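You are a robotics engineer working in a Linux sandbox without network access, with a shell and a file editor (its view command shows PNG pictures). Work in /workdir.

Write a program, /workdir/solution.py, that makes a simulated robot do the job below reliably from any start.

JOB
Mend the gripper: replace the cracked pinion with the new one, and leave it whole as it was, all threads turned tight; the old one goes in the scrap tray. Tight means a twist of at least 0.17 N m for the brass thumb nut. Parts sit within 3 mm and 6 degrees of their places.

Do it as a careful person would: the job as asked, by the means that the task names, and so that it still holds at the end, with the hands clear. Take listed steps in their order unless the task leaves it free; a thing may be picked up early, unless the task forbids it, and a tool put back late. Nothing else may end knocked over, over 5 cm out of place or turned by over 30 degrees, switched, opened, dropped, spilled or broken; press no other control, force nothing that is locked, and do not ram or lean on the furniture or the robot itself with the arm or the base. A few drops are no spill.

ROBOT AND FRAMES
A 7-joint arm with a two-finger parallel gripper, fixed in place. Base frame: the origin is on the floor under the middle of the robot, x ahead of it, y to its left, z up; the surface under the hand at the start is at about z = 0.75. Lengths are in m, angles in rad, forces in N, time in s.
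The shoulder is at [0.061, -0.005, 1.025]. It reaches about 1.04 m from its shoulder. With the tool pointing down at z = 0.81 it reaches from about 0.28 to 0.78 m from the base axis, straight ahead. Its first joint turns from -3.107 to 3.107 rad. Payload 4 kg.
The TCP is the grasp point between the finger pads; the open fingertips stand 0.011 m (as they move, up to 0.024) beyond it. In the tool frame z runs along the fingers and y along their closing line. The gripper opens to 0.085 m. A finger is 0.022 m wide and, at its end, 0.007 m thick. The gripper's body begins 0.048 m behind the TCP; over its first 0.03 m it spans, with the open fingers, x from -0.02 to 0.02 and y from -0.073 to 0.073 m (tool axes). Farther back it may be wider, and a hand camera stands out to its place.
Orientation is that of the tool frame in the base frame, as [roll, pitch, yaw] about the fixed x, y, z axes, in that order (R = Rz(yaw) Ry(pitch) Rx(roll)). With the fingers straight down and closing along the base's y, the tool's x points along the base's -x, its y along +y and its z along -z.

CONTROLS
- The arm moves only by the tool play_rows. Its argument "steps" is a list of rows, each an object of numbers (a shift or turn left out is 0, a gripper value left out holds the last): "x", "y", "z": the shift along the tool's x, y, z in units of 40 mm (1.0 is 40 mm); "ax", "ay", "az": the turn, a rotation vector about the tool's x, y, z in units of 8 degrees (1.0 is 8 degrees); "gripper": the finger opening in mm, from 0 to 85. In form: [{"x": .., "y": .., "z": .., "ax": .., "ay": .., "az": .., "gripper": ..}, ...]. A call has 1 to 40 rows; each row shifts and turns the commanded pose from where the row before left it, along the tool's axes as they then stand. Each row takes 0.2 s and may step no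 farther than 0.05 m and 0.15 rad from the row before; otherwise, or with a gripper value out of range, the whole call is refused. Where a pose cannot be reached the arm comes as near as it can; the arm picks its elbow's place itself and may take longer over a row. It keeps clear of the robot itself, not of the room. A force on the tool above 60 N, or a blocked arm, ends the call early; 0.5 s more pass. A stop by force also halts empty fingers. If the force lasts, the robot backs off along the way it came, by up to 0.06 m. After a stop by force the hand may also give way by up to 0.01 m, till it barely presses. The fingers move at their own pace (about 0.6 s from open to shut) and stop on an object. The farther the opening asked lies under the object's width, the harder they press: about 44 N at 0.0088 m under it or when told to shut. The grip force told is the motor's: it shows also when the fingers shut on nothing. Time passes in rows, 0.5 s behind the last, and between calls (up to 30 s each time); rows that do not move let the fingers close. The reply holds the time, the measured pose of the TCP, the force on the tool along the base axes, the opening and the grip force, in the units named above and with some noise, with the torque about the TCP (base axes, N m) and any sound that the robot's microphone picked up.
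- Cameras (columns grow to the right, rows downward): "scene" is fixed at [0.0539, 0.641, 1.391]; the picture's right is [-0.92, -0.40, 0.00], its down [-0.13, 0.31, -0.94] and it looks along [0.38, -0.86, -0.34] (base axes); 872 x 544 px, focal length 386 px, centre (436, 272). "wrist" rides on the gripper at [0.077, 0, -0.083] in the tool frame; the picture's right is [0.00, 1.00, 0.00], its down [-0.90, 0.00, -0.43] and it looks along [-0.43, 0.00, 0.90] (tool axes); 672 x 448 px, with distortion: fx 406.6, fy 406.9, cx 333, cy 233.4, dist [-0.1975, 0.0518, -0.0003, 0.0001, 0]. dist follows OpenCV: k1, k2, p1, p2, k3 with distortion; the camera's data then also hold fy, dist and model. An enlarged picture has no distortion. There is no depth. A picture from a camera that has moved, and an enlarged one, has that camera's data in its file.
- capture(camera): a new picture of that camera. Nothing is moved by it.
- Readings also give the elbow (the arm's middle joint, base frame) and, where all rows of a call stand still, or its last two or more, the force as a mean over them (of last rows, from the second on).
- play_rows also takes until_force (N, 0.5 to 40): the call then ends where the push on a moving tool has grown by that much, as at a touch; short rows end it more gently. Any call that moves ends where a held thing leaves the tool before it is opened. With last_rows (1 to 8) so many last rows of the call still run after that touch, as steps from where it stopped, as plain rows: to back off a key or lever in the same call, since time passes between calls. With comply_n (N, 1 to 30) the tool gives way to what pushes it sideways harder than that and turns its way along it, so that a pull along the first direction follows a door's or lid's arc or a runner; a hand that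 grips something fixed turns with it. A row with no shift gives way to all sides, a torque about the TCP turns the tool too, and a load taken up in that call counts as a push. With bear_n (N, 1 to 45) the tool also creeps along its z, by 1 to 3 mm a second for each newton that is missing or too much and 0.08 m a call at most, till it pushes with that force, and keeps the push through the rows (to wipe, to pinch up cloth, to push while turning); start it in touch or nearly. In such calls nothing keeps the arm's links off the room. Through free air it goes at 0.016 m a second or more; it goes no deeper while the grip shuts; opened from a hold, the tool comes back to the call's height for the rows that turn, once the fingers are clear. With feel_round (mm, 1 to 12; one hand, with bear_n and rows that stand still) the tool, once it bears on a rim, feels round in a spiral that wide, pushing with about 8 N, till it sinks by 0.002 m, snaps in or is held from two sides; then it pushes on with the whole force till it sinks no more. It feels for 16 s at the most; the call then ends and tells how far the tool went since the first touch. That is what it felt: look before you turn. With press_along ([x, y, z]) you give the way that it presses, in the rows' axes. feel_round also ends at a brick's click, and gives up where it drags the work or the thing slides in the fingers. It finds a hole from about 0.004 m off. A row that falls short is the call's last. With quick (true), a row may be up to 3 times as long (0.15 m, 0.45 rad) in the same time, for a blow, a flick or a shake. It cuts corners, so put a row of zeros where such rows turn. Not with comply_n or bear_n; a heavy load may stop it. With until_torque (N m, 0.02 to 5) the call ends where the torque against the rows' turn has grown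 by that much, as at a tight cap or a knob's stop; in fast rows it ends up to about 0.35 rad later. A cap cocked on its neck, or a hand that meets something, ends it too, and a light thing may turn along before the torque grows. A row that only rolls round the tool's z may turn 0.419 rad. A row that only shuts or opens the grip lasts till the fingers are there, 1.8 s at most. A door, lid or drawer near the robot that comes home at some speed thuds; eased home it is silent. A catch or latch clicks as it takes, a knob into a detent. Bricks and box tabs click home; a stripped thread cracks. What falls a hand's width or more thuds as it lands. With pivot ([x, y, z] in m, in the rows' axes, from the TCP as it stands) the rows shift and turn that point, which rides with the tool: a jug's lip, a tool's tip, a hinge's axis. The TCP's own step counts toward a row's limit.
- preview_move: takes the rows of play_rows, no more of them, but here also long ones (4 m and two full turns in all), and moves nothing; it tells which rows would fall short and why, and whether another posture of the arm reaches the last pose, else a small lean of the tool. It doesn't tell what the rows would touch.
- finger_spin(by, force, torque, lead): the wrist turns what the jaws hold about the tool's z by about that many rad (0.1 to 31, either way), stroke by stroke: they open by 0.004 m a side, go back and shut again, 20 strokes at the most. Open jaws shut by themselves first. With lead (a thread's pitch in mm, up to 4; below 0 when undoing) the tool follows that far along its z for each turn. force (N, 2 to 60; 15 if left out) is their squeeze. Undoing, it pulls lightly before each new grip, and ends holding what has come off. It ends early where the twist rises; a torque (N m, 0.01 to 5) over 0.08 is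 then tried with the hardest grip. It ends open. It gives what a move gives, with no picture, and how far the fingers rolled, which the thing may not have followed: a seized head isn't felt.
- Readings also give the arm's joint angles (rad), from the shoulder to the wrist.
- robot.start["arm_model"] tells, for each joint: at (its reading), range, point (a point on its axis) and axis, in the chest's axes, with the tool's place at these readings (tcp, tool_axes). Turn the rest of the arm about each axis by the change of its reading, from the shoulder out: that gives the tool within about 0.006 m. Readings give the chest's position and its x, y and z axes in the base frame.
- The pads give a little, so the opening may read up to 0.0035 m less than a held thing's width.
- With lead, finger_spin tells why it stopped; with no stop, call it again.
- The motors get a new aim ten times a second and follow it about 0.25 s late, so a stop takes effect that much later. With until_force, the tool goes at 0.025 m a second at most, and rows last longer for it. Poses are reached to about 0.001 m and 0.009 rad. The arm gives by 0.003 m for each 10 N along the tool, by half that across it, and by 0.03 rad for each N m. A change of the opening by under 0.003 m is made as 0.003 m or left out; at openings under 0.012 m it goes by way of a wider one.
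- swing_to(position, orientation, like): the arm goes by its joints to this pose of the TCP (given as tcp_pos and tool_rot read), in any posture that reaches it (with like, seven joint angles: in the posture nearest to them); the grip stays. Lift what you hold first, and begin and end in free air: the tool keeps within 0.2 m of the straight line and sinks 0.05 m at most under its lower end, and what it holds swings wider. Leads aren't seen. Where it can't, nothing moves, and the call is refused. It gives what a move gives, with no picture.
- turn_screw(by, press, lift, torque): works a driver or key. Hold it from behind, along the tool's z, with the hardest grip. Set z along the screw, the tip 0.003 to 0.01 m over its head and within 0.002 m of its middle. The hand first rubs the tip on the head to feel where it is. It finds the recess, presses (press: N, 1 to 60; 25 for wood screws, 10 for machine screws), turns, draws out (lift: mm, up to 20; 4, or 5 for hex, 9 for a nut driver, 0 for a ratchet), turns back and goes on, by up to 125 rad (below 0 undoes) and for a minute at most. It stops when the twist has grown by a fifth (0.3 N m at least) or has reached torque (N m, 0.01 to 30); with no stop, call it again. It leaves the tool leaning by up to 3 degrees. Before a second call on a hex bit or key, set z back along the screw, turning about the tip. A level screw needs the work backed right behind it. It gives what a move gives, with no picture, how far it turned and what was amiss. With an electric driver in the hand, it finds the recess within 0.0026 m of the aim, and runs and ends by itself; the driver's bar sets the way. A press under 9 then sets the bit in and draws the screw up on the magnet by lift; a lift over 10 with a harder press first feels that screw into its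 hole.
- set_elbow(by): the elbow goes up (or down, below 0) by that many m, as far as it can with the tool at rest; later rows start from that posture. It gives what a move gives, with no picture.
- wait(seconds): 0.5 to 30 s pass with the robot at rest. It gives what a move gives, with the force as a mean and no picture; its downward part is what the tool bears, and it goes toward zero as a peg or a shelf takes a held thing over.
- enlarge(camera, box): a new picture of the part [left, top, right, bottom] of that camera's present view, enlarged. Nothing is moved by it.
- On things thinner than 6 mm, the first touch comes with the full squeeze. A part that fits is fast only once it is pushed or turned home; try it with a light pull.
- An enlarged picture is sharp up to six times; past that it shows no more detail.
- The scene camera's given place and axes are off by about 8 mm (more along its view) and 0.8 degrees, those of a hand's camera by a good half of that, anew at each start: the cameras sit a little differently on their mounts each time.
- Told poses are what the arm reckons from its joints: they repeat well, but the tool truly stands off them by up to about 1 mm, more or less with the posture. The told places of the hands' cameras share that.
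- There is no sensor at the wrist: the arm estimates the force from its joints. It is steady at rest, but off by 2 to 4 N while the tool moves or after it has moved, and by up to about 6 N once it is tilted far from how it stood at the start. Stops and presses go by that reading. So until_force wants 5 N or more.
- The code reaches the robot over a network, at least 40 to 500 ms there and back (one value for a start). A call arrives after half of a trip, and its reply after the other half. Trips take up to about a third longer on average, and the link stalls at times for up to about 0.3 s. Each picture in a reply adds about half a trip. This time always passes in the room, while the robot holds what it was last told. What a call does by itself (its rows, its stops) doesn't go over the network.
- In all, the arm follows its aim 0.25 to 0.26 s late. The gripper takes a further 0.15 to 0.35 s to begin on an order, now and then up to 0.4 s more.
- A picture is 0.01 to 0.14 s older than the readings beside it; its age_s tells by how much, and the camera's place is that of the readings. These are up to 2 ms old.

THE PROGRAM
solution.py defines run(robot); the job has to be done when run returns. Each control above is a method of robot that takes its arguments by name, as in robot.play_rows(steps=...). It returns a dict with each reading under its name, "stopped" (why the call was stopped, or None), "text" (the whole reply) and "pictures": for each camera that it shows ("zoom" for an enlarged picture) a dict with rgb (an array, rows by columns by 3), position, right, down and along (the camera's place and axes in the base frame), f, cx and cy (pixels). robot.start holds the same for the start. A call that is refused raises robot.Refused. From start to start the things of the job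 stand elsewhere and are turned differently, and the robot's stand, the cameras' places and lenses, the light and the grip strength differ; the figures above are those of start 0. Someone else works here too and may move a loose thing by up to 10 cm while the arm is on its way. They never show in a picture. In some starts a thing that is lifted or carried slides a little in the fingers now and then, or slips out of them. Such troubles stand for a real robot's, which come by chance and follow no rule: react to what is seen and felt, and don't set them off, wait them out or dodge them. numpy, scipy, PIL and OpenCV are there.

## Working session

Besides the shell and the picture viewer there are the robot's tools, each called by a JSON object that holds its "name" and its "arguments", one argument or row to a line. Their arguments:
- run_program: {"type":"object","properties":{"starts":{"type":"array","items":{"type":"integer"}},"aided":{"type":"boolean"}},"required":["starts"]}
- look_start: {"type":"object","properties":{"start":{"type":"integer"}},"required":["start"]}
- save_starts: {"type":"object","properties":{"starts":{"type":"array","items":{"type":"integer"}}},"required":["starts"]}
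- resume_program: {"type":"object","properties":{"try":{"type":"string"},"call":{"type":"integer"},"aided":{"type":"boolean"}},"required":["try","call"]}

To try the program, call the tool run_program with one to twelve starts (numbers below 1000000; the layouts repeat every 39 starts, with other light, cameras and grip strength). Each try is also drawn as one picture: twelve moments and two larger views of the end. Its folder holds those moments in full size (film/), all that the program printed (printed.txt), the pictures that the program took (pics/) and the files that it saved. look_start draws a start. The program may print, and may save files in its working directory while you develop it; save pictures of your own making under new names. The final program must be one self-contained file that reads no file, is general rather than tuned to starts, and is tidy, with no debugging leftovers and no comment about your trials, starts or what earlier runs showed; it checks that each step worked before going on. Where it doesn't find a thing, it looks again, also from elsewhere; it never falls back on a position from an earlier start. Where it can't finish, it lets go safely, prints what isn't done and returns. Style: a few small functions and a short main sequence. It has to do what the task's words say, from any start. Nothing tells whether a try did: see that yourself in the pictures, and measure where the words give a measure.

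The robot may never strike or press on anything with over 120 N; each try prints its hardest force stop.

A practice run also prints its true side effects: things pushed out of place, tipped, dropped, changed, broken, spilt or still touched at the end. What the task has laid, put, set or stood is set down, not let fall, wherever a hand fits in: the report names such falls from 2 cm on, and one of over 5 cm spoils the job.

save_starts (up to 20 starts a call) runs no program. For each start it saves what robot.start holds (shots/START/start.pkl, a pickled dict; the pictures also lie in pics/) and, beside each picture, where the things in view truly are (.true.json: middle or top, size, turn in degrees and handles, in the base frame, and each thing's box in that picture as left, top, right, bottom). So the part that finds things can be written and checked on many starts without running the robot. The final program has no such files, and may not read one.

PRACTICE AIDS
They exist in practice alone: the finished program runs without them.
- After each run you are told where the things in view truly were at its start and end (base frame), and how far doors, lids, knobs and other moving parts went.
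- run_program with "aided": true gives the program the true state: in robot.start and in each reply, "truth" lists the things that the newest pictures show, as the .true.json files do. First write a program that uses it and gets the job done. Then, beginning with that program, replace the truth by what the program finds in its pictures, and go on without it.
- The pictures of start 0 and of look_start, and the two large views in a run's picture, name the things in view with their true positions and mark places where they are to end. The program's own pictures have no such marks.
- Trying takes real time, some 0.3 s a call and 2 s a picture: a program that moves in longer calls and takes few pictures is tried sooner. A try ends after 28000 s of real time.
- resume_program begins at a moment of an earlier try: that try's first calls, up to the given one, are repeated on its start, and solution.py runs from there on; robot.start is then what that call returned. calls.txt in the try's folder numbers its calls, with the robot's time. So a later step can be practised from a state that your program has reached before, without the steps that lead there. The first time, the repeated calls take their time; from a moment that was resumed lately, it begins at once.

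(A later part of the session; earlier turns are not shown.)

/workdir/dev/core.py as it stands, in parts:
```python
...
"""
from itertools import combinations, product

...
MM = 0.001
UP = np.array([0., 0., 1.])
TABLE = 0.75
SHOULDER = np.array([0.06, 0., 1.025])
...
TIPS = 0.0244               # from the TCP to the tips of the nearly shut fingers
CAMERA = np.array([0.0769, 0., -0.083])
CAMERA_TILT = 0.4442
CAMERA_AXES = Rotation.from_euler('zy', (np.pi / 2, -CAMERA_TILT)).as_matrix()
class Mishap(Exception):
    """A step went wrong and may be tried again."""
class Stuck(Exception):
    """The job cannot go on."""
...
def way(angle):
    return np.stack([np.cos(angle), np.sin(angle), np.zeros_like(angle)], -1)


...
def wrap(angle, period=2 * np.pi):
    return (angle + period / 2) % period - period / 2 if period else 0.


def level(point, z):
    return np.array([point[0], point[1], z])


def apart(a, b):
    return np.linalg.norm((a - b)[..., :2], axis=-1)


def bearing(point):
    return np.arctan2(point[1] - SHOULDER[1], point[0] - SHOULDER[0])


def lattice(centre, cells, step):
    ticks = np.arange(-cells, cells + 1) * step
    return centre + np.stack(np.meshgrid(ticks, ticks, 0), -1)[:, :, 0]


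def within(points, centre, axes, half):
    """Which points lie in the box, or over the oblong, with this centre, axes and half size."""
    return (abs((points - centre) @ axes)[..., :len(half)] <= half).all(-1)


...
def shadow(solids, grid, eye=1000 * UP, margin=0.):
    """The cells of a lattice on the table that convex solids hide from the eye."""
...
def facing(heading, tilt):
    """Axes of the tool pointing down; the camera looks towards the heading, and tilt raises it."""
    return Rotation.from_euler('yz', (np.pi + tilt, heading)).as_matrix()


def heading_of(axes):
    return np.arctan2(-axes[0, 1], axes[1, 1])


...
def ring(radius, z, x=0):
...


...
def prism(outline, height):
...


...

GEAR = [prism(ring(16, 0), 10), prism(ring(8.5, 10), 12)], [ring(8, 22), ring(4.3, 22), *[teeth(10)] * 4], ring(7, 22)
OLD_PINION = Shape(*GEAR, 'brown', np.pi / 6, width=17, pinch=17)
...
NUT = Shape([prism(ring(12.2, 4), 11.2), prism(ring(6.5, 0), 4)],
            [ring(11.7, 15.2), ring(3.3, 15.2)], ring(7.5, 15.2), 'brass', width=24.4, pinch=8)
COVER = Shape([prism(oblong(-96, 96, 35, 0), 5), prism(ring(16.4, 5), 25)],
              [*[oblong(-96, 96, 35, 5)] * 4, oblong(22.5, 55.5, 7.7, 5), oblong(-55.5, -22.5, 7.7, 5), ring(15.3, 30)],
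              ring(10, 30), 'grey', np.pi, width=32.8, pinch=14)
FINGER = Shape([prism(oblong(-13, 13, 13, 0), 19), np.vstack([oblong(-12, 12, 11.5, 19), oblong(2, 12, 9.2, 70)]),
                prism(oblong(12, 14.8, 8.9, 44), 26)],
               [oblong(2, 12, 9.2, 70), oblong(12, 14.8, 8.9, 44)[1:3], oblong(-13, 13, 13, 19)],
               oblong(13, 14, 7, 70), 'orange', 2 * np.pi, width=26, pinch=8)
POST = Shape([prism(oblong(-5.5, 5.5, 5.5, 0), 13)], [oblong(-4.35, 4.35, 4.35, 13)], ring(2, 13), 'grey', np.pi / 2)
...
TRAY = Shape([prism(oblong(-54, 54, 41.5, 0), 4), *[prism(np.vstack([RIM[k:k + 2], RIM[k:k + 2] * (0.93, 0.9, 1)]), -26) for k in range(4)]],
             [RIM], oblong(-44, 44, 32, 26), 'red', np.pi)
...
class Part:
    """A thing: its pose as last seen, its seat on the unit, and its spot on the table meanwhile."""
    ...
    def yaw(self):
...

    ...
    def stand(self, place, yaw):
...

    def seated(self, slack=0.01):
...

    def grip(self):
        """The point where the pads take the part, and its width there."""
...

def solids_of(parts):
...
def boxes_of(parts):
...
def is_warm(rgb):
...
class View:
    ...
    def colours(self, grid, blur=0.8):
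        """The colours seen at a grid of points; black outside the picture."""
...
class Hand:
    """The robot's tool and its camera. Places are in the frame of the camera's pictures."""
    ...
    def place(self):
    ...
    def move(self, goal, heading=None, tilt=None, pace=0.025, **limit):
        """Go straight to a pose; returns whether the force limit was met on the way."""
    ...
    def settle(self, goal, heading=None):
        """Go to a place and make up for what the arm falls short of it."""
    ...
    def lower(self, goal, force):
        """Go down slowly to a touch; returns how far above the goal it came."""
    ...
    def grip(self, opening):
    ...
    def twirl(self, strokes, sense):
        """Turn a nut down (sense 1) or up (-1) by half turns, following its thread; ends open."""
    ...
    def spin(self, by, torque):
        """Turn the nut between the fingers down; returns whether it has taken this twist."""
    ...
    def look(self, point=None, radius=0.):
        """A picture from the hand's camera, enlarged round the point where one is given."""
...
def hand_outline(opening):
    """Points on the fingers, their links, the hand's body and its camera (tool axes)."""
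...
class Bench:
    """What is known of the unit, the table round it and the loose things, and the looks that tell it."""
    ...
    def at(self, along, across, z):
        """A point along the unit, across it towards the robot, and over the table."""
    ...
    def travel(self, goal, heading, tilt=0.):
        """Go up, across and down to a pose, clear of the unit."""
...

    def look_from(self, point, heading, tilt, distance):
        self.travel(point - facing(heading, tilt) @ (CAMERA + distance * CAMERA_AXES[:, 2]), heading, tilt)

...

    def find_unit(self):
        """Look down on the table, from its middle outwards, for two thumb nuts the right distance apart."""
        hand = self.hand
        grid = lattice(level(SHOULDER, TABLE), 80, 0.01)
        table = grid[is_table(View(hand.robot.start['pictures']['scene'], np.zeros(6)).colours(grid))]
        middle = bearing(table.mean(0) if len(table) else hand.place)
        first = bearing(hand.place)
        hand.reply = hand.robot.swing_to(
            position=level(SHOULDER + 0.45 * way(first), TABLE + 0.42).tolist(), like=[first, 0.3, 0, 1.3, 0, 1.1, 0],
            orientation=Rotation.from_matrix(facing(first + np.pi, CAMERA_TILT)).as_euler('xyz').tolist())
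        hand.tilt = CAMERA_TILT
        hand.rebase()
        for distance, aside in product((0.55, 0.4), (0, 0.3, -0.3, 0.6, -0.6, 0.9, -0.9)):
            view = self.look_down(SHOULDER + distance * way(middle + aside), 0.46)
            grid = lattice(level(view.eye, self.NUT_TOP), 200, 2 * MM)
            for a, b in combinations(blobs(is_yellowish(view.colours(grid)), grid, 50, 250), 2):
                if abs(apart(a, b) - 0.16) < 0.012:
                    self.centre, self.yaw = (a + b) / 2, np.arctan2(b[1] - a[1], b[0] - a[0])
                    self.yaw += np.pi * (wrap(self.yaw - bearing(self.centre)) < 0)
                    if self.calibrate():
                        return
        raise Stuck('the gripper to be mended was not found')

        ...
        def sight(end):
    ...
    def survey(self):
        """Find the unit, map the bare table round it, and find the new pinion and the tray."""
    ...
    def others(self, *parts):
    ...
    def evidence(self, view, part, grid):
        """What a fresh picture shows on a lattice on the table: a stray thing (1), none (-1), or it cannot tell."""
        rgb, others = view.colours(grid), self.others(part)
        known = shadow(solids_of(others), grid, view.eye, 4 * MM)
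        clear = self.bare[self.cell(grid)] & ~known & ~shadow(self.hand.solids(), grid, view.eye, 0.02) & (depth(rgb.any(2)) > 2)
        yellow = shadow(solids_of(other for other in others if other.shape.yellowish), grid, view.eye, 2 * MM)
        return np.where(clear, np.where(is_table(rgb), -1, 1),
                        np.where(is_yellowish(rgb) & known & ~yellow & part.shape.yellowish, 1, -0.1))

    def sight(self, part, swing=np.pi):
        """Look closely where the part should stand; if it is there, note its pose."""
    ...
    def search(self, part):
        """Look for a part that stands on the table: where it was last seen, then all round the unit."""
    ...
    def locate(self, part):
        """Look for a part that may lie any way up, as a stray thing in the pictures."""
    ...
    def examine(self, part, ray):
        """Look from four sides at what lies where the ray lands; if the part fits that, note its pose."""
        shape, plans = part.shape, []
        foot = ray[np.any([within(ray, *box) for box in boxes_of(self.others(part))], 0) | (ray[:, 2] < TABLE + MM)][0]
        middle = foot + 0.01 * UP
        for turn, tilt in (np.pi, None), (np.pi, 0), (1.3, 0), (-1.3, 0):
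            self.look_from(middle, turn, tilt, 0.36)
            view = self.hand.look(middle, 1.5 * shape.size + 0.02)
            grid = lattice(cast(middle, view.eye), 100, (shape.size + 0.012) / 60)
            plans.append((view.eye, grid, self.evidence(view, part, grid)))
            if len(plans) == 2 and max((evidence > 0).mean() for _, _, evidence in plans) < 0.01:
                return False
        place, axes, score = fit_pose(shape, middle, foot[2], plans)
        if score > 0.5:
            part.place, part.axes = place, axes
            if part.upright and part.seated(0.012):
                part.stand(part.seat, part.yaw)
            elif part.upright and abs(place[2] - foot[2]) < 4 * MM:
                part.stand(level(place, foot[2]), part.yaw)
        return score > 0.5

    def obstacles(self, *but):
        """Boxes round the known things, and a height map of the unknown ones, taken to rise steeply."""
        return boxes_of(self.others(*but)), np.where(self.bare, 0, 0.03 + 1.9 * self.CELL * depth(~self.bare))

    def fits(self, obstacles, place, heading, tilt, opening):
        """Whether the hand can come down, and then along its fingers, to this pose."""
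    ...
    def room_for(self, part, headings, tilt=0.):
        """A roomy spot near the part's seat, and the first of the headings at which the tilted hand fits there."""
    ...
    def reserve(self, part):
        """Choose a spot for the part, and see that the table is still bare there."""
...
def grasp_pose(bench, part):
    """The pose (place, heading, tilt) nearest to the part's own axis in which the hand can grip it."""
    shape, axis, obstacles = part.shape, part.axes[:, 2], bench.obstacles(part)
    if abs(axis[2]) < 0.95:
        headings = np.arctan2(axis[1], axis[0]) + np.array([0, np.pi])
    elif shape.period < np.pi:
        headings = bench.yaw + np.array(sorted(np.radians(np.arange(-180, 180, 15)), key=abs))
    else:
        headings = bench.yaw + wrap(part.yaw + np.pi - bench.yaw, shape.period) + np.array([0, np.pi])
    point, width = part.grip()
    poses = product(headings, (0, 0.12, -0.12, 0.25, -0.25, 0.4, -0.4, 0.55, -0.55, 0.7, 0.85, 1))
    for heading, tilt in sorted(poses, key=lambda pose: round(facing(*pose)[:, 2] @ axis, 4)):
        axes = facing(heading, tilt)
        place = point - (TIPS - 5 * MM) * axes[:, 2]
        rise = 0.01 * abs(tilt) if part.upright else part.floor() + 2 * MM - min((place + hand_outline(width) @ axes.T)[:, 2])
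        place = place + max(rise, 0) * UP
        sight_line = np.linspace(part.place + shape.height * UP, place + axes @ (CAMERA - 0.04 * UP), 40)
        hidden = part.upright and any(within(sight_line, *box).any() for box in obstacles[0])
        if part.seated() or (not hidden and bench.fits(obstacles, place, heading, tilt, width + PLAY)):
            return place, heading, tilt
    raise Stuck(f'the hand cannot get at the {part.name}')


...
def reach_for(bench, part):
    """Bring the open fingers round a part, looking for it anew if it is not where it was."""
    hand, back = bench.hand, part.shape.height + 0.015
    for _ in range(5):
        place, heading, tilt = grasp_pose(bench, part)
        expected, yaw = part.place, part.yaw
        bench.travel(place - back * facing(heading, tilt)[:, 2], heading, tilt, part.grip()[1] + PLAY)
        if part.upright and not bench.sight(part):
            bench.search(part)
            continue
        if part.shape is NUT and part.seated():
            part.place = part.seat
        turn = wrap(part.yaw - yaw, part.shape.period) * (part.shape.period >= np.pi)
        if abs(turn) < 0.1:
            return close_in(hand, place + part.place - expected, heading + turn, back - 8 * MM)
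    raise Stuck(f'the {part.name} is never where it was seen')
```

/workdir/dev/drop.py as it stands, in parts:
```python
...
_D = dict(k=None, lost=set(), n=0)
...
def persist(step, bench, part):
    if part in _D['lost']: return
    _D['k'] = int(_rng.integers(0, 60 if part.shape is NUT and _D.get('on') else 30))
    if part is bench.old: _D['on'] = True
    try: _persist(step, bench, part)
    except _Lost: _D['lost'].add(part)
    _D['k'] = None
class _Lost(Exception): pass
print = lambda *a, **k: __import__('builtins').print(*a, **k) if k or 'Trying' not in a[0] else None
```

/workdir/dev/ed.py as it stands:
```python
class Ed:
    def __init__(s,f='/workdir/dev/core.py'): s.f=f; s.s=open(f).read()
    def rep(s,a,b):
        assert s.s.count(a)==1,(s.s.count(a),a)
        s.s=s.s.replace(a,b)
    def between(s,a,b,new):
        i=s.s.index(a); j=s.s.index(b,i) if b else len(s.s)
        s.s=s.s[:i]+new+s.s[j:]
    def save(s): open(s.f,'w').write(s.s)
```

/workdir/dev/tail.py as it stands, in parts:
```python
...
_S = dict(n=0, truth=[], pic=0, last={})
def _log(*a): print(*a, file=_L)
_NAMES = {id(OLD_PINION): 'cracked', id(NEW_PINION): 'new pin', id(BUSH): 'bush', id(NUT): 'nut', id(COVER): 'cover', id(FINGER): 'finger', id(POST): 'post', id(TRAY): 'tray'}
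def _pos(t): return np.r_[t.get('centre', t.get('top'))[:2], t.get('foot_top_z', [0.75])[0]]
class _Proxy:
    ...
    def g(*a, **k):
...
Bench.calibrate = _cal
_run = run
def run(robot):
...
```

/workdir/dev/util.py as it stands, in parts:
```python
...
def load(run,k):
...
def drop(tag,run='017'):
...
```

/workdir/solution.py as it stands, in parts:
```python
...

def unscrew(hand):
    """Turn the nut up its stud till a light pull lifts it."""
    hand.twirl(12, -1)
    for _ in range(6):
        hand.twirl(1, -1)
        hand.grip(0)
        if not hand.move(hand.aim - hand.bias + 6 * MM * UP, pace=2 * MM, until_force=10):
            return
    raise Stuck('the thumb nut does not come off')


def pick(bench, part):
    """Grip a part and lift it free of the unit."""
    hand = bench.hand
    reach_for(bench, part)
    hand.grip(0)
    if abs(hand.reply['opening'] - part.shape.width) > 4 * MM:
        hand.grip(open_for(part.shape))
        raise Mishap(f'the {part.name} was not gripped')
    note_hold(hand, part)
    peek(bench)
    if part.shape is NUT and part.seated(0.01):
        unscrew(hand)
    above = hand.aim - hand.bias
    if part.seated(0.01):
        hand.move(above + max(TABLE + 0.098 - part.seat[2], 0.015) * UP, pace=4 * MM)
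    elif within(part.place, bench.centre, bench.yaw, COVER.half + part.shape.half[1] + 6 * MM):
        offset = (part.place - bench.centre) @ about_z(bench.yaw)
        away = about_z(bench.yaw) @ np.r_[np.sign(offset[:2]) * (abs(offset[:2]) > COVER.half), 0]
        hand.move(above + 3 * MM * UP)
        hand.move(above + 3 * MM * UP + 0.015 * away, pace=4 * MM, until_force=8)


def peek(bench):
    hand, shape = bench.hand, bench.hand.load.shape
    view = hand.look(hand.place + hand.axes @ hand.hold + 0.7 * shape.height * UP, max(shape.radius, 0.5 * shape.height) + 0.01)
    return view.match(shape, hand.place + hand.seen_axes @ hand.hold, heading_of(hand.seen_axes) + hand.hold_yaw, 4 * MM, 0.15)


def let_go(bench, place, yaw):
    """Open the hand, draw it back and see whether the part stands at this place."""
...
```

```bash
cd /workdir && cat > /tmp/e2.py <<'EOF'
import sys; sys.path.insert(0,'/workdir/dev')
from ed import Ed
e=Ed()
e.between('''    def look_from(self, point''','''    def find_unit''','''    def look_from(self, point, distance, turn=np.pi, steep=True):
        """Aim the camera at a point, past open fingers; near the robot it looks aslant, which keeps the arm unfolded."""
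        heading, tilt = bearing(point) + turn, steep * np.interp(apart(point, SHOULDER), (0.3, 0.6), (0, CAMERA_TILT))
        self.travel(point - facing(heading, tilt) @ (CAMERA + distance * CAMERA_AXES[:, 2]), heading, tilt)
        self.hand.grip(0.085)

    def look_down(self, point, distance=0.4):
        self.look_from(level(point, TABLE), distance)
        return self.hand.look()

''')
e.rep('''        for turn, tilt in (np.pi, None), (np.pi, 0), (1.3, 0), (-1.3, 0):
            self.look_from(middle, turn, tilt, 0.36)
''','''        for turn, steep in (np.pi, True), (1.3, False), (np.pi, False), (-1.3, False):
            self.look_from(middle, 0.41, turn, steep)
''')
e.rep('''        bench.travel(place - back * facing(heading, tilt)[:, 2], heading, tilt, part.grip()[1] + PLAY)
''','''        hand.grip(part.grip()[1] + PLAY)
        bench.travel(place - back * facing(heading, tilt)[:, 2], heading, tilt)
''')
e.rep('''    point, width = part.grip()
    poses''','''    (point, width), floor = part.grip(), np.vstack(solids_of([part]))[:, 2].min()
    poses''')
e.rep("part.floor() + 2 * MM - min((place + hand_outline(width) @ axes.T)[:, 2])","floor + 2 * MM - place[2] - min(hand_outline(width) @ axes[2])")
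e.rep('''CAMERA = np.array(''','''PLAY = 0.015                # by which the hand opens wider than a part
CAMERA = np.array(''')
e.s+='''

def unscrew(hand):
    """Turn the nut up its stud till a light pull lifts it."""
    hand.twirl(12, -1)
    for _ in range(6):
        hand.twirl(1, -1)
        hand.grip(0)
        if not hand.move(hand.aim - hand.bias + 6 * MM * UP, pace=2 * MM, until_force=10):
            return
    raise Mishap('the thumb nut does not come off')


def pick(bench, part):
    """Grip a part and lift it free of the unit; returns whether the hand holds it straight."""
    hand = bench.hand
    reach_for(bench, part)
    hand.grip(0)
    hand.width = part.grip()[1]
    if abs(hand.reply['opening'] - hand.width) > 4 * MM:
        part.lost = True
        raise Mishap(f'the {part.name} was not gripped')
    hand.hold, hand.hold_axes = (part.place - hand.place) @ hand.axes * (1, 0, 1), hand.axes.T @ part.axes
    if part.shape is NUT and part.seated():
        unscrew(hand)
    hand.load, above = part, hand.aim - hand.bias
    if part.seated():
        hand.move(above + max(TABLE + 0.098 - part.seat[2], 0.015) * UP, pace=4 * MM)
    elif within(part.place, bench.centre, bench.frame.axes, [*COVER.half + part.shape.half[1] + 6 * MM, 0.03]):
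        offset = (part.place - bench.centre) @ bench.frame.axes
        away = bench.frame.axes @ np.r_[np.sign(offset[:2]) * (abs(offset[:2]) > COVER.half), 0]
        hand.move(above + 3 * MM * UP)
        hand.move(above + 3 * MM * UP + 0.015 * away, pace=4 * MM, until_force=8)
    return part.upright and not hand.tilt


def let_go(bench, place, yaw):
    """Open the hand, draw it back and see whether the part stands at this place."""
    hand, part = bench.hand, bench.hand.load
    hand.load = None
    part.stand(place, yaw)
    hand.grip(hand.width + PLAY)
    hand.move(hand.place - (part.shape.height + 0.015) * hand.axes[:, 2], pace=0.01)
    part.lost = not bench.sight(part)
    return not part.lost


def set_down(bench, spot, heading, tilt=0.):
    """Lower the load to a touch on the spot and let go of it."""
    hand, part, axes = bench.hand, bench.hand.load, facing(heading, tilt)
    pose = axes @ hand.hold_axes
    goal = spot - axes @ hand.hold - min(np.vstack(part.shape.solids) @ pose[2]) * UP
    bench.travel(goal + 0.03 * UP, heading, tilt)
    if not hand.move(goal + 6 * MM * UP, pace=5 * MM, until_force=8):
        hand.lower(goal, 7)
    if not (let_go(bench, spot, heading_of(pose)) and pose[2, 2] > 0.9):
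        part.lost = True
        raise Mishap(f'the {part.name} does not stand where it was put')


def heading_for(bench, yaw, tilt=0.):
    """The heading, as near along the unit as may be, at which the load has this yaw."""
    hand, period = bench.hand, bench.hand.load.shape.period
    turn = yaw - heading_of(facing(bench.yaw, tilt) @ hand.hold_axes)
    return bench.yaw + wrap(turn, period if period < np.pi else 2 * np.pi)


def park(bench):
    """Put the load on the table: upright if the hand can tilt that far, or else a quarter turn nearer to it."""
    hand, part = bench.hand, bench.hand.load
    if part.upright and not hand.tilt:
        return set_down(bench, part.spot, heading_for(bench, part.seat_yaw))
    tilt = np.arctan2(hand.hold_axes[0, 2], -hand.hold_axes[2, 2])
    while not -0.85 < tilt < 1.3:
        tilt -= np.sign(tilt) * np.pi / 2
    tilt = np.clip(tilt, -0.55, 1)
    headings = heading_for(bench, part.seat_yaw, tilt) + np.radians([0, 180, 90, 270])
    set_down(bench, *bench.room_for(part, headings, tilt), tilt)


def fetch(bench, part):
    """Pick a part up; unless that gives a straight and well-known hold, grip it anew on the table."""
    if part.spot is None:
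        bench.reserve(part)
    for _ in range(2):
        if pick(bench, part) and (part is bench.old or part.place[2] < TABLE + MM):
            return
        park(bench)
    raise Mishap(f'the {part.name} was not gripped straight')


def insert(bench, part, rest):
    """Lower the held part to where it rests on the unit, trying a little to each side if it catches."""
    hand, rise = bench.hand, (TABLE + 0.097 - rest[2]) * UP
    for k in range(7):
        nudge, twist = 0.8 * MM * ((k + 3) // 4) * way(2.2 * k), 0.06 * ((k + 1) // 2) * (-1) ** k
        heading = heading_for(bench, part.seat_yaw + twist * (part is bench.new)) + np.pi * (part.shape is NUT)
        goal = rest + nudge - facing(heading, 0) @ hand.hold
        if k == 0:
            bench.travel(goal + rise + 0.012 * UP, heading)
        hand.settle(goal + rise, heading)
        if hand.lower(goal, 8) < 3 * MM:
            return goal
        hand.move(goal + rise, pace=5 * MM)
    raise Mishap(f'the {part.name} does not go on')


def screw_on(hand, goal):
    """Run the nut down till it binds, then twist it as hard as the fingers hold."""
    nut, hand.load, heading = hand.load, None, hand.heading
    nut.stand(nut.seat, 0)
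    hand.twirl(11, 1)
    if not any(hand.spin(12, 0.2) for _ in range(5)):
        raise Mishap('the thumb nut does not get tight')
    hand.spin(1.5, 0.4)
    hand.move(goal - 6 * MM * UP, heading)
    hand.load = nut


def snap_on(hand, goal):
    for force in 25, 38:
        hand.move(goal - 0.6 * force * MM * UP, pace=2 * MM, until_force=force)
        snapped = 'heard' in hand.reply['text']
        hand.move(goal, until_force=40)
        if snapped:
            return
    if hand.place[2] > goal[2] + MM:
        raise Mishap('the finger did not snap on')


def find_post(bench, finger):
    """The racks slide, so a finger's post is looked for afresh."""
    post = Part('post', POST, finger.seat, bench.yaw)
    for turn in np.pi, 0, np.pi / 2:
        bench.travel(level(finger.seat, TABLE + 0.188), finger.seat_yaw + turn)
        if bench.sight(post, swing=0):
            return bench.at((post.place - bench.centre) @ way(bench.yaw), 0, finger.seat[2] - TABLE)
    raise Mishap('the post for the finger was not seen')


# The steps of the job

def take_off(bench, part):
    bench.reserve(part)
    pick(bench, part)
    park(bench)


def scrap(bench, part):
    """Set the part down in the tray, as near its middle as the hand can get."""
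    hand, tray = bench.hand, bench.tray
    bench.search(tray)
    obstacles, grasp = bench.obstacles(part, tray), (part.shape.pinch + TIPS - 5 * MM) * UP
    spots = lattice(tray.place + 4 * MM * UP, 8, 4 * MM).reshape(-1, 3)
    spots = spots[within(spots, tray.place, tray.axes, TRAY.half - 0.03)
                  & ~within(spots, bench.centre, bench.frame.axes, COVER.half + 0.024)]
    choices = product(spots[np.argsort(apart(spots, tray.place))], bench.yaw + np.arange(12) * np.pi / 6)
    spot, heading = next(((spot, heading) for spot, heading in choices if bench.fits(obstacles, spot + grasp, heading, 0, 0.04)),
                         (tray.place + 4 * MM * UP, bench.yaw))
    fetch(bench, part)
    if part.seated():
        bench.new.seat_yaw = part.yaw
    bench.travel(spot + grasp + 0.09 * UP, heading)
    if is_warm(hand.look().colours(spot + ring(19, 0)[None])).mean() < 0.8:
        raise Mishap('the tray has been moved')
    set_down(bench, spot, heading)
    bench.search(tray)
    if not within(part.place, tray.place, tray.axes, TRAY.half - 0.015):
        part.lost = True
        raise Mishap(f'the {part.name} is not in the tray')


def put_on(bench, part):
    hand = bench.hand
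    rest = find_post(bench, part) if part.shape is FINGER else part.seat + 6 * MM * UP * (part.shape is NUT)
    fetch(bench, part)
    goal = insert(bench, part, rest)
    if part.shape is NUT:
        screw_on(hand, goal)
    if part.shape is FINGER:
        snap_on(hand, goal)
        if apart(rest, part.seat) > 1.2 * MM:
            hand.move(goal + part.seat - rest, pace=MM, until_force=12)
    if not (let_go(bench, part.seat, part.seat_yaw) and part.seated(2.5 * MM)):
        raise Mishap(f'the {part.name} does not sit right')


def empty_hand(bench):
    if bench.hand.load:
        park(bench)
    elif bench.hand.reply['grasp_force'] > 5:
        bench.hand.grip(min(max(bench.hand.width, bench.hand.reply['opening']) + PLAY, 0.085))


def persist(step, bench, part):
    """Do a step; after a mishap, put down what is held or find what fell, and begin the step again."""
    for _ in range(10):
        try:
            empty_hand(bench)
            if part.lost and not bench.locate(part):
                part.stand(part.seat, part.seat_yaw)    # the one place where it would not show as a stray
            part.lost = False
            return step(bench, part)
        except Mishap as mishap:
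            print(f'Trying again: {mishap}.')
    raise Stuck(f'it went wrong too often with the {part.name}')


def run(robot):
    bench = Bench(Hand(robot))
    try:
        bench.survey()
        stack = [*bench.fingers, *bench.nuts, bench.cover, bench.bush]
        for part in stack:
            persist(take_off, bench, part)
        persist(scrap, bench, bench.old)
        for part in [bench.new, *reversed(stack)]:
            persist(put_on, bench, part)
        print('The gripper is mended.')
    except (Stuck, Mishap, robot.Refused) as trouble:
        print(f'The gripper is not mended: {trouble}.')
        with suppress(Stuck, Mishap, robot.Refused):
            empty_hand(bench)
    bench.hand.move(level(bench.hand.place, TABLE + 0.3), until_force=20)
'''
e.rep("from itertools import","from contextlib import suppress\nfrom itertools import")
e.save()
EOF
python3 /tmp/e2.py && python3 -c "
import sys; sys.path.insert(0,'dev'); import core" && python3 -m pyflakes dev/core.py 2>&1 | head; grep -n "heard: snap" runs/016_start*/log.txt | cut -c1-230 | head -8; grep -A14 "== insert finger" runs/016_start1/log.txt | cut -c1-220 | head -16
```

```text
python3.13: No module named pyflakes
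runs/016_start0/log.txt:561:409 play 10 25 t 959.1 [ 567.2 -288.1  853.6] e [ 0.2  0.1 14.8] [-3. -5.  3.] F [-6.2  3.  25.3] op 26.0 44 q [-0.4 -2. ] ['heard: snap']
runs/016_start0/log.txt:594:433 play 9 25 t 1000.9 [ 514.1 -342.   853.1] e [ 0.6 -0.1 14.3] [-3.  0.  0.] F [-5.5  3.4 24.7] op 26.0 43 q [-0.2  1.3] ['heard: snap']
runs/016_start1/log.txt:630:458 play 9 25 t 1005.6 [ 568.5 -288.   853.3] e [ 0.5  0.1 14.8] [-3. -3. -5.] F [-6.4  3.6 22.6] op 26.1 39 q [-0.4 -2.1] ['heard: snap']
runs/016_start1/log.txt:668:485 play 10 25 t 1051.2 [ 514.4 -342.6  853. ] e [ 0.3 -0.5 14.7] [-1. -4. -1.] F [-7.2  5.3 23.8] op 26.1 39 q [-0.   1.4] ['heard: snap']
runs/016_start10/log.txt:618:453 play 10 25 t 1048.4 [ 603.  -325.   853.5] e [ 0.2 -0.4 15. ] [ 1. -6. -3.] F [-7.6  5.4 21.7] op 26.1 39 q [ 0.1 -1.8] ['heard: snap']
runs/016_start10/log.txt:651:476 play 10 25 t 1089.4 [ 549.2 -378.4  853.3] e [ 0.4 -0.1 15.1] [ 2. -4.  1.] F [-6.6  5.1 22.1] op 26.1 39 q [-0.5  1.2] ['heard: snap']
runs/016_start16/log.txt:608:451 play 9 25 t 1028.6 [ 673.6 -250.9  853. ] e [ 0.6  0.2 14.4] [-1. -4.  1.] F [-6.5  1.  18.1] op 26.1 37 q [-0.1 -2. ] ['heard: snap']
runs/016_start16/log.txt:641:475 play 9 25 t 1069.2 [ 620.7 -303.9  853.3] e [ 0.7  0.1 14.4] [-3. -3. -5.] F [-6.3  2.4 18.4] op 26.1 38 q [-0.2  1.2] ['heard: snap']
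== insert finger
449 play 8 t 992.5 [ 481.8 -195.7  938. ] e [0.2 0.1 0.3] [-1. -4. -3.] F [ 0.6  0.2 -0.3] op 26.1 39 q [-0.5 -2.2] 
450 play 7 t 994.5 [ 568.3 -287.4  936.7] e [ 0.5  0.5 -1. ] [1. 1. 4.] F [-0.8  0.1 -0.1] op 26.1 39 q [-0.5 -2. ] 
451 play 4 t 995.8 [ 568.1 -287.5  885. ] e [ 0.3  0.4 -0.4] [0. 0. 4.] F [ 1.5 -0.3 -0.9] op 26.1 38 q [-0.4 -2.1] 
452 enlarge pic 98 [49.0, 82.0, 598.0, 448.0]
      truth gripper finger [ 567. -288.  857.] 45.0 tilt 0
   match finger score 0.34 [ 568.3 -288.3  857.5] 225.1 moved [ 0.  -0.5] span 4 grain 0.32 err [1.4 0.2 0.3] 0.1
453 play 3 t 997.2 [ 567.6 -288.6  873.6] e [-0.4 -0.5  0.1] [0. 0. 4.] F [ 0.4 -0.7 -0.4] op 26.1 38 q [-0.4 -2.1] 
454 play 2 t 998.1 [ 567.5 -288.5  874.6] e [-0.5 -0.4  1.1] [0. 0. 4.] F [ 0.5 -0.6 -0.4] op 26.1 39 q [-0.4 -2.1] 
455 play 2 t 999.1 [ 568.3 -288.7  873.1] e [ 0.3 -0.6 -0.4] [0. 0. 4.] F [0.4 0.1 0. ] op 26.1 38 q [-0.4 -2.1] 
456 play 2 t 1000.0 [ 568.3 -288.7  873.3] e [ 0.3 -0.6 -0.2] [0. 0. 4.] F [0.5 0.1 0.2] op 26.1 38 q [-0.4 -2.1] 
457 play 13 8 t 1003.3 [ 568.6 -288.4  854.5] e [ 0.6 -0.3  9. ] [ 0.  0. -4.] F [ 0.6  0.  -0.1] op 26.1 39 q [-0.4 -2.1] ["stopped in row 13: the force on the tool changed by as much as was asked; the commanded pose no
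458 play 9 25 t 1005.6 [ 568.5 -288.   853.3] e [ 0.5  0.1 14.8] [-3. -3. -5.] F [-6.4  3.6 22.6] op 26.1 39 q [-0.4 -2.1] ['heard: snap']
459 play 2 40 t 1006.7 [ 568.6 -288.   853.3] e [ 0.6  0.1 -0.2] [-1. -4.  2.] F [-0.6  1.1  9.8] op 26.1 38 q [-0.4 -2.1] 
460 play g41 t 1008.3 [ 568.3 -287.9  853.3] e [-0.   0.2 -0.1] [-1. -0.  3.] F [ 0.6  0.8 -0.4] op 41.2 0 q [-0.4 -2.1] 
--
```

```bash
cd /workdir && cat > /tmp/e3.py <<'EOF'
import sys; sys.path.insert(0,'/workdir/dev')
from ed import Ed
e=Ed()
e.rep('''    """Pick a part up; unless that gives a straight and well-known hold, grip it anew on the table."""
    if part.spot is None:
        bench.reserve(part)
    for _ in range(2):
        if pick(bench, part) and (part is bench.old or part.place[2] < TABLE + MM):
''','''    """Pick a part up; unless that gives a straight hold, grip it anew where there is room."""
    if part.spot is None:
        bench.reserve(part)
    for _ in range(2):
        if pick(bench, part):
''')
e.rep('''    hand = bench.hand
    rest = find_post''','''    hand = bench.hand
    if part.place[2] > TABLE + MM:
        take_off(bench, part)
    rest = find_post''')
e.save()
e=Ed('/workdir/dev/tail.py')
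e.rep('''_run = run''','''_ex = Bench.examine
def _exa(s, part, ray):
    _S['fit'] = None
    ok = _ex(s, part, ray); msg = ''
    T = [t for t in _S['truth'] if _NAMES[id(part.shape)] in t['name']]
    if T:
        t = min(T, key=lambda t: apart(_pos(t), part.place if ok else ray[-1])); P = np.vstack(solids_of([part]))
        msg = f"true {(np.array(t.get('centre', t.get('top'))) - s.centre) @ s.frame.axes * 1000} tilt {t.get('tilt')}"
        if ok: msg += f" got {np.degrees(np.arccos(min(1, part.axes[2, 2]))):.0f} err {((P.min(0) + P.max(0)) / 2 - t.get('centre', t.get('top'))) * 1000}"
    _log('## examine', part.name, ok, _S['fit'], 'at', ((ray[-1] - s.centre) @ s.frame.axes * 1000)[:2], msg); return ok
Bench.examine = _exa
_fp = fit_pose
def fit_pose(shape, middle, floor, plans):
    r = _fp(shape, middle, floor, plans); _S['fit'] = round(r[2], 2)
    _pk.dump((_NAMES[id(shape)], middle, floor, [(e, g[0, 0], g[0, 1, 0] - g[0, 0, 0], ev.astype(np.float16)) for e, g, ev in plans], r, _S['truth']), open('fit%d.pkl' % _S['n'], 'wb'))
    return r
_run = run''')
e.save()
e=Ed('/workdir/dev/drop.py')
e.rep("    except _Lost: _D['lost'].add(part)","    except Stuck as x:\n        _D['lost'].add(part); _log('## FAILED', part.name, x)")
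e.rep("class _Lost(Exception): pass\n","")
e.save()
EOF
python3 /tmp/e3.py && cat dev/core.py dev/tail.py > solution.py && cd dev && nproc && time python3 t7.py $(ls ../runs/017_start*/drop*.pkl | sed -E 's/.*start([0-9]+).drop([0-9]+).pkl/\1.\2/') | awk '{$NF=""; print}' | sed 's/  */ /g' | sort -k2,2 | cut -c1-80
```

```text
2
11.4 bush score 0.96 tilt 0 0 err [-0.4 0.1 -0. ] x.z -0.0 
11.7 bush score 0.98 tilt 2 0 err [-0.2 0.2 0.3] x.z -0.0 
12.6 bush score 0.32 tilt 76 0 err [-2.5 -0.2 4.9] x.z 0.9 
12.9 bush score 0.98 tilt 1 0 err [-0.3 0.1 0.1] x.z 0.0 
15.5 bush score 0.85 tilt 89 90 err [ 0.7 0.8 -1.1] x.z -0.2 
18.5 bush score 0.32 tilt 79 0 err [0.3 1.7 4.9] x.z 0.1 
18.8 bush score 0.92 tilt 1 0 err [-0.1 -0.5 0.1] x.z 0.0 
3.7 bush score 0.85 tilt 86 90 err [-0.5 0.3 -0.5] x.z 0.3 
36.5 bush score 0.96 tilt 1 0 err [0.2 0.6 0.1] x.z -0.0 
5.4 bush score 0.24 tilt 75 0 err [-3.9 -0.8 5.3] x.z 1.0 
7.4 bush score 0.95 tilt 0 0 err [0.1 0.5 0. ] x.z 0.0 
8.6 bush score 0.93 tilt 0 0 err [-0.4 0. -0.3] x.z -0.0 
11.3 cover score -0.09 tilt 115 0 err [ 124.8 338.5 -185.7] x.z -0.8 
11.8 cover score -0.08 tilt 49 0 err [ 76.4 521.7 -410.2] x.z -0.7 
12.10 cover score 0.86 tilt 1 0 err [-0.5 0.6 0.5] x.z 0.0 
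12.5 cover score 0.83 tilt 0 0 err [1.6 2.2 0.1] x.z -0.0 
15.4 cover score -0.09 tilt 82 0 err [ -211.6 1508.1 -2506. ] x.z 1.0 
15.8 cover score 0.75 tilt 17 17 err [-2.4 -0.3 -3.3] x.z 0.0 
18.4 cover score 0.87 tilt 0 0 err [-0. 0.2 0.1] x.z -0.0 
3.4 cover score 0.86 tilt 0 0 err [0.2 0.1 0.4] x.z -0.0 
3.8 cover score 0.87 tilt 1 0 err [ 0.1 -0.9 0.4] x.z 0.0 
4.3 cover score 0.87 tilt 1 0 err [0.5 0.6 0.3] x.z 0.0 
5.3 cover score 0.85 tilt 0 0 err [-2.8 0.1 -0. ] x.z 0.0 
5.7 cover score 0.71 tilt 177 177 err [-2.2 -0.5 0.5] x.z 0.0 
7.3 cover score -0.08 tilt 83 0 err [-331.3 324.8 -87. ] x.z -0.0 
8.5 cover score 0.86 tilt 0 0 err [0. 1. 0.5] x.z 0.0 
11.5 cracked pinion score 0.86 tilt 7 0 err [-0.1 0.9 2. ] x.z 0.1 
12.7 cracked pinion score 0.84 tilt 6 0 err [0.5 1.3 1. ] x.z -0.1 
15.6 cracked pinion score 0.76 tilt 0 0 err [0.5 1.3 0. ] x.z -0.0 
18.6 cracked pinion score 0.95 tilt 20 67 err [3.8 1.5 4.5] x.z 0.3 
3.5 cracked pinion score 0.78 tilt 0 0 err [0.3 0. 0.1] x.z 0.0 
4.4 cracked pinion score 0.95 tilt 4 0 err [0.4 0.5 0.9] x.z -0.1 
5.5 cracked pinion score 0.89 tilt 0 0 err [-1.5 1.6 10. ] x.z 0.0 
7.5 cracked pinion score 0.94 tilt 15 0 err [0. 1.4 2.8] x.z -0.2 
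11.1 finger score -0.08 tilt 38 0 err [ 105.4 177.2 -826.3] x.z 0.6 
11.11 finger score 0.77 tilt 0 0 err [0.4 0.5 0. ] x.z 0.0 
11.12 finger score 0.75 tilt 1 0 err [-0. 0.6 0.1] x.z 0.0 
12.1 finger score 0.80 tilt 88 87 err [ 0.9 -1.4 0.9] x.z -1.0 
12.12 finger score 0.83 tilt 95 95 err [0.6 6.4 2.1] x.z 0.0 
12.2 finger score 0.72 tilt 1 0 err [0.3 0.6 0.3] x.z 0.0 
15.1 finger score 0.51 tilt 1 0 err [-0.2 -0. -0.2] x.z 0.0 
17.1 finger score 0.70 tilt 8 0 err [ 5.7 -4.9 1.2] x.z 0.0 
18.1 finger score -0.08 tilt 69 0 err [ 37.6 117.7 -530.4] x.z 0.3 
19.1 finger score 0.70 tilt 25 0 err [ -56. 68.5 -122.5] x.z 0.2 
3.1 finger score 0.83 tilt 89 87 err [-0.8 -0.5 0.5] x.z -1.0 
3.11 finger score 0.62 tilt 3 0 err [ 0.8 -0.4 0.6] x.z 0.0 
36.1 finger score 0.76 tilt 23 0 err [ -19.6 116.6 -180.4] x.z -0.2 
36.2 finger score 0.81 tilt 90 95 err [0.5 0.1 0.7] x.z 0.0 
8.1 finger score 0.64 tilt 2 0 err [-0.1 -1.2 0.3] x.z -0.0 
8.2 finger score 0.70 tilt 143 0 err [ -73. 47.8 -120.6] x.z 0.6 
11.6 new pinion score -0.08 tilt 11 0 err [ 580.6 231.7 -1693.2] x.z 0.0 
12.8 new pinion score 0.01 tilt 156 0 err [ 0.2 1. -11.2] x.z 0.3 
15.7 new pinion score 0.82 tilt 0 0 err [0.8 0.5 0. ] x.z -0.0 
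18.7 new pinion score -0.08 tilt 81 90 err [ 830.1 336.4 -2388.8] x.z 0.1 
3.6 new pinion score -0.08 tilt 0 0 err [ 77.1 109.8 -414.8] x.z 0.0 
5.6 new pinion score 0.83 tilt 1 0 err [-1.7 0.3 0.1] x.z 0.0 
11.10 thumb nut score 0.96 tilt 1 0 err [-0.5 0.2 0.8] x.z -0.0 
11.2 thumb nut score 0.90 tilt 1 0 err [ 0.5 0.2 -0. ] x.z -0.0 
11.9 thumb nut score 0.96 tilt 0 0 err [-0.3 -0.3 0.6] x.z -0.0 
12.11 thumb nut score 0.87 tilt 180 180 err [0.1 1. 0.1] x.z -0.0 
12.3 thumb nut score 0.89 tilt 8 0 err [-0.4 0.6 -0.7] x.z 0.1 
12.4 thumb nut score 0.90 tilt 11 0 err [ 0.3 0.7 -0.6] x.z 0.2 
15.2 thumb nut score 0.91 tilt 11 0 err [ 0.1 0.6 -0.8] x.z -0.0 
15.3 thumb nut score 0.96 tilt 0 0 err [0.4 0.9 0.6] x.z -0.0 
15.9 thumb nut score 0.95 tilt 180 180 err [-0. 1. 0.6] x.z 0.0 
18.2 thumb nut score 0.89 tilt 2 0 err [-0.5 0.3 1.1] x.z -0.0 
18.3 thumb nut score 0.89 tilt 2 0 err [0.7 0.1 0.6] x.z 0.0 
19.2 thumb nut score 0.90 tilt 4 0 err [-0. 0.5 0.7] x.z -0.1 
19.3 thumb nut score 0.96 tilt 1 0 err [-0.5 0.1 0.8] x.z 0.0 
3.10 thumb nut score 0.93 tilt 4 0 err [ 0.2 -0.6 1.2] x.z -0.0 
3.2 thumb nut score 0.96 tilt 2 0 err [ 0.6 -0.1 1. ] x.z -0.0 
3.3 thumb nut score 0.95 tilt 7 0 err [ 0.2 -0.3 0.7] x.z 0.1 
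3.9 thumb nut score 0.96 tilt 1 0 err [ 0.5 -0. 0.8] x.z -0.0 
36.3 thumb nut score 0.90 tilt 4 0 err [0.4 0.2 0.5] x.z -0.1 
36.4 thumb nut score 0.90 tilt 10 0 err [ 0.7 0.6 -0.4] x.z 0.2 
4.1 thumb nut score 0.90 tilt 10 0 err [-0.6 0.3 -0.4] x.z -0.1 
4.2 thumb nut score 0.90 tilt 3 0 err [-0.6 0.1 0.3] x.z 0.0 
5.1 thumb nut score 0.95 tilt 0 0 err [-1.7 -0.1 0.1] x.z -0.0 
5.10 thumb nut score 0.88 tilt 2 0 err [-1.2 -0.1 -0.8] x.z -0.0 
5.11 thumb nut score 0.94 tilt 180 180 err [-1. -0.2 0.4] x.z -0.0 
5.2 thumb nut score 0.90 tilt 10 0 err [-1.5 0.8 -0.8] x.z 0.2 
5.8 thumb nut score 0.95 tilt 1 0 err [-1.5 0.3 -0.1] x.z -0.0 
5.9 thumb nut score 0.88 tilt 2 0 err [-1.2 -0.1 -1.1] x.z 0.0 
7.1 thumb nut score 0.96 tilt 0 0 err [-0.2 0.7 0.7] x.z -0.0 
7.2 thumb nut score 0.96 tilt 0 0 err [-0.3 0.8 0.6] x.z 0.0 
8.3 thumb nut score 0.96 tilt 0 0 err [-0.3 0.6 0.4] x.z -0.0 
8.4 thumb nut score 0.97 tilt 0 0 err [-0.2 -0.4 0.6] x.z -0.0 
real	1m53.095s
user	1m52.011s
sys	0m0.504s
```

```bash
cd /workdir && cat > /tmp/e4.py <<'EOF'
import sys; sys.path.insert(0,'/workdir/dev')
from ed import Ed
e=Ed()
e.rep('''        known = shadow(solids_of(others), grid, view.eye, 4 * MM)
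''','''        known = shadow(solids_of([*others, Part('seat', part.shape, part.seat, part.seat_yaw)]), grid, view.eye, 4 * MM)
''')
e.between('''        if score > 0.5:
            part.place''','''    def obstacles''','''        if score < 0.5 or place[2] < TABLE - 0.01:
            return False
        part.place, part.axes = place, axes
        if shape.radius * np.linalg.norm(axes[:, 2] - UP) < 5 * MM:
            part.stand(level(place, foot[2]) if abs(place[2] - foot[2]) < 4 * MM else place, part.yaw)
            if part.seated(0.012) and apart(place, part.seat) < 4 * MM:
                part.place = part.seat
        return True

''')
e.rep('''        foot = ray[np.any([within(ray, *box) for box in boxes_of(self.others(part))], 0) | (ray[:, 2] < TABLE + MM)][0]
''','''        foot = [*ray[np.any([within(ray, *box) for box in boxes_of(self.others(part))], 0)], ray[-1]][0]
''')
e.rep("GEAR = [prism(ring(16, 0), 10)","GEAR = [prism(ring(15.5, 0), 10)")
e.save()
EOF
python3 /tmp/e4.py && cat dev/core.py dev/tail.py > solution.py && cd dev && python3 t7.py 18.6 7.5 11.5 12.7 4.4 15.7 5.5 19.1 36.1 8.2 15.8 12.1 17.1 15.1 8.1 3.11
```

```text
18.6 cracked pinion score 0.94 tilt 20 67 err [3.2 1.6 4.5] x.z -0.1 1.4s
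7.5 cracked pinion score 0.94 tilt 10 0 err [-0.   1.3  1.9] x.z 0.2 1.4s
11.5 cracked pinion score 0.85 tilt 28 0 err [ 0.1  0.1 -1.4] x.z -0.4 1.4s
12.7 cracked pinion score 0.85 tilt 0 0 err [ 0.8  1.3 10. ] x.z -0.0 1.4s
4.4 cracked pinion score 0.95 tilt 9 0 err [0.1 0.6 1.7] x.z -0.1 1.4s
15.7 new pinion score -1.37 tilt 83 0 err [ 4.4  0.7 -7.8] x.z -0.1 1.4s
5.5 cracked pinion score 0.87 tilt 0 0 err [-1.4  1.1 10. ] x.z -0.0 1.4s
19.1 finger score 0.70 tilt 25 0 err [ -56.    68.5 -122.5] x.z 0.2 1.0s
36.1 finger score 0.76 tilt 23 0 err [ -19.6  116.6 -180.4] x.z -0.2 0.9s
8.2 finger score 0.70 tilt 143 0 err [ -73.    47.8 -120.6] x.z 0.6 1.0s
15.8 cover score 0.66 tilt 17 17 err [-1.2 -1.3 -2.5] x.z -0.0 1.3s
12.1 finger score 0.80 tilt 88 87 err [ 0.9 -1.4  0.9] x.z -1.0 1.4s
17.1 finger score 0.68 tilt 9 0 err [ 6.1 -4.8  1.4] x.z 0.0 1.4s
15.1 finger score -721.78 tilt 9 0 err [  1.2   2.1 -14.6] x.z 0.2 1.3s
8.1 finger score -0.08 tilt 57 0 err [  82.   112.3 -785.7] x.z 0.8 1.3s
3.11 finger score -7.08 tilt 35 0 err [ -422.6   170.  -1192.7] x.z 0.5 1.3s
```

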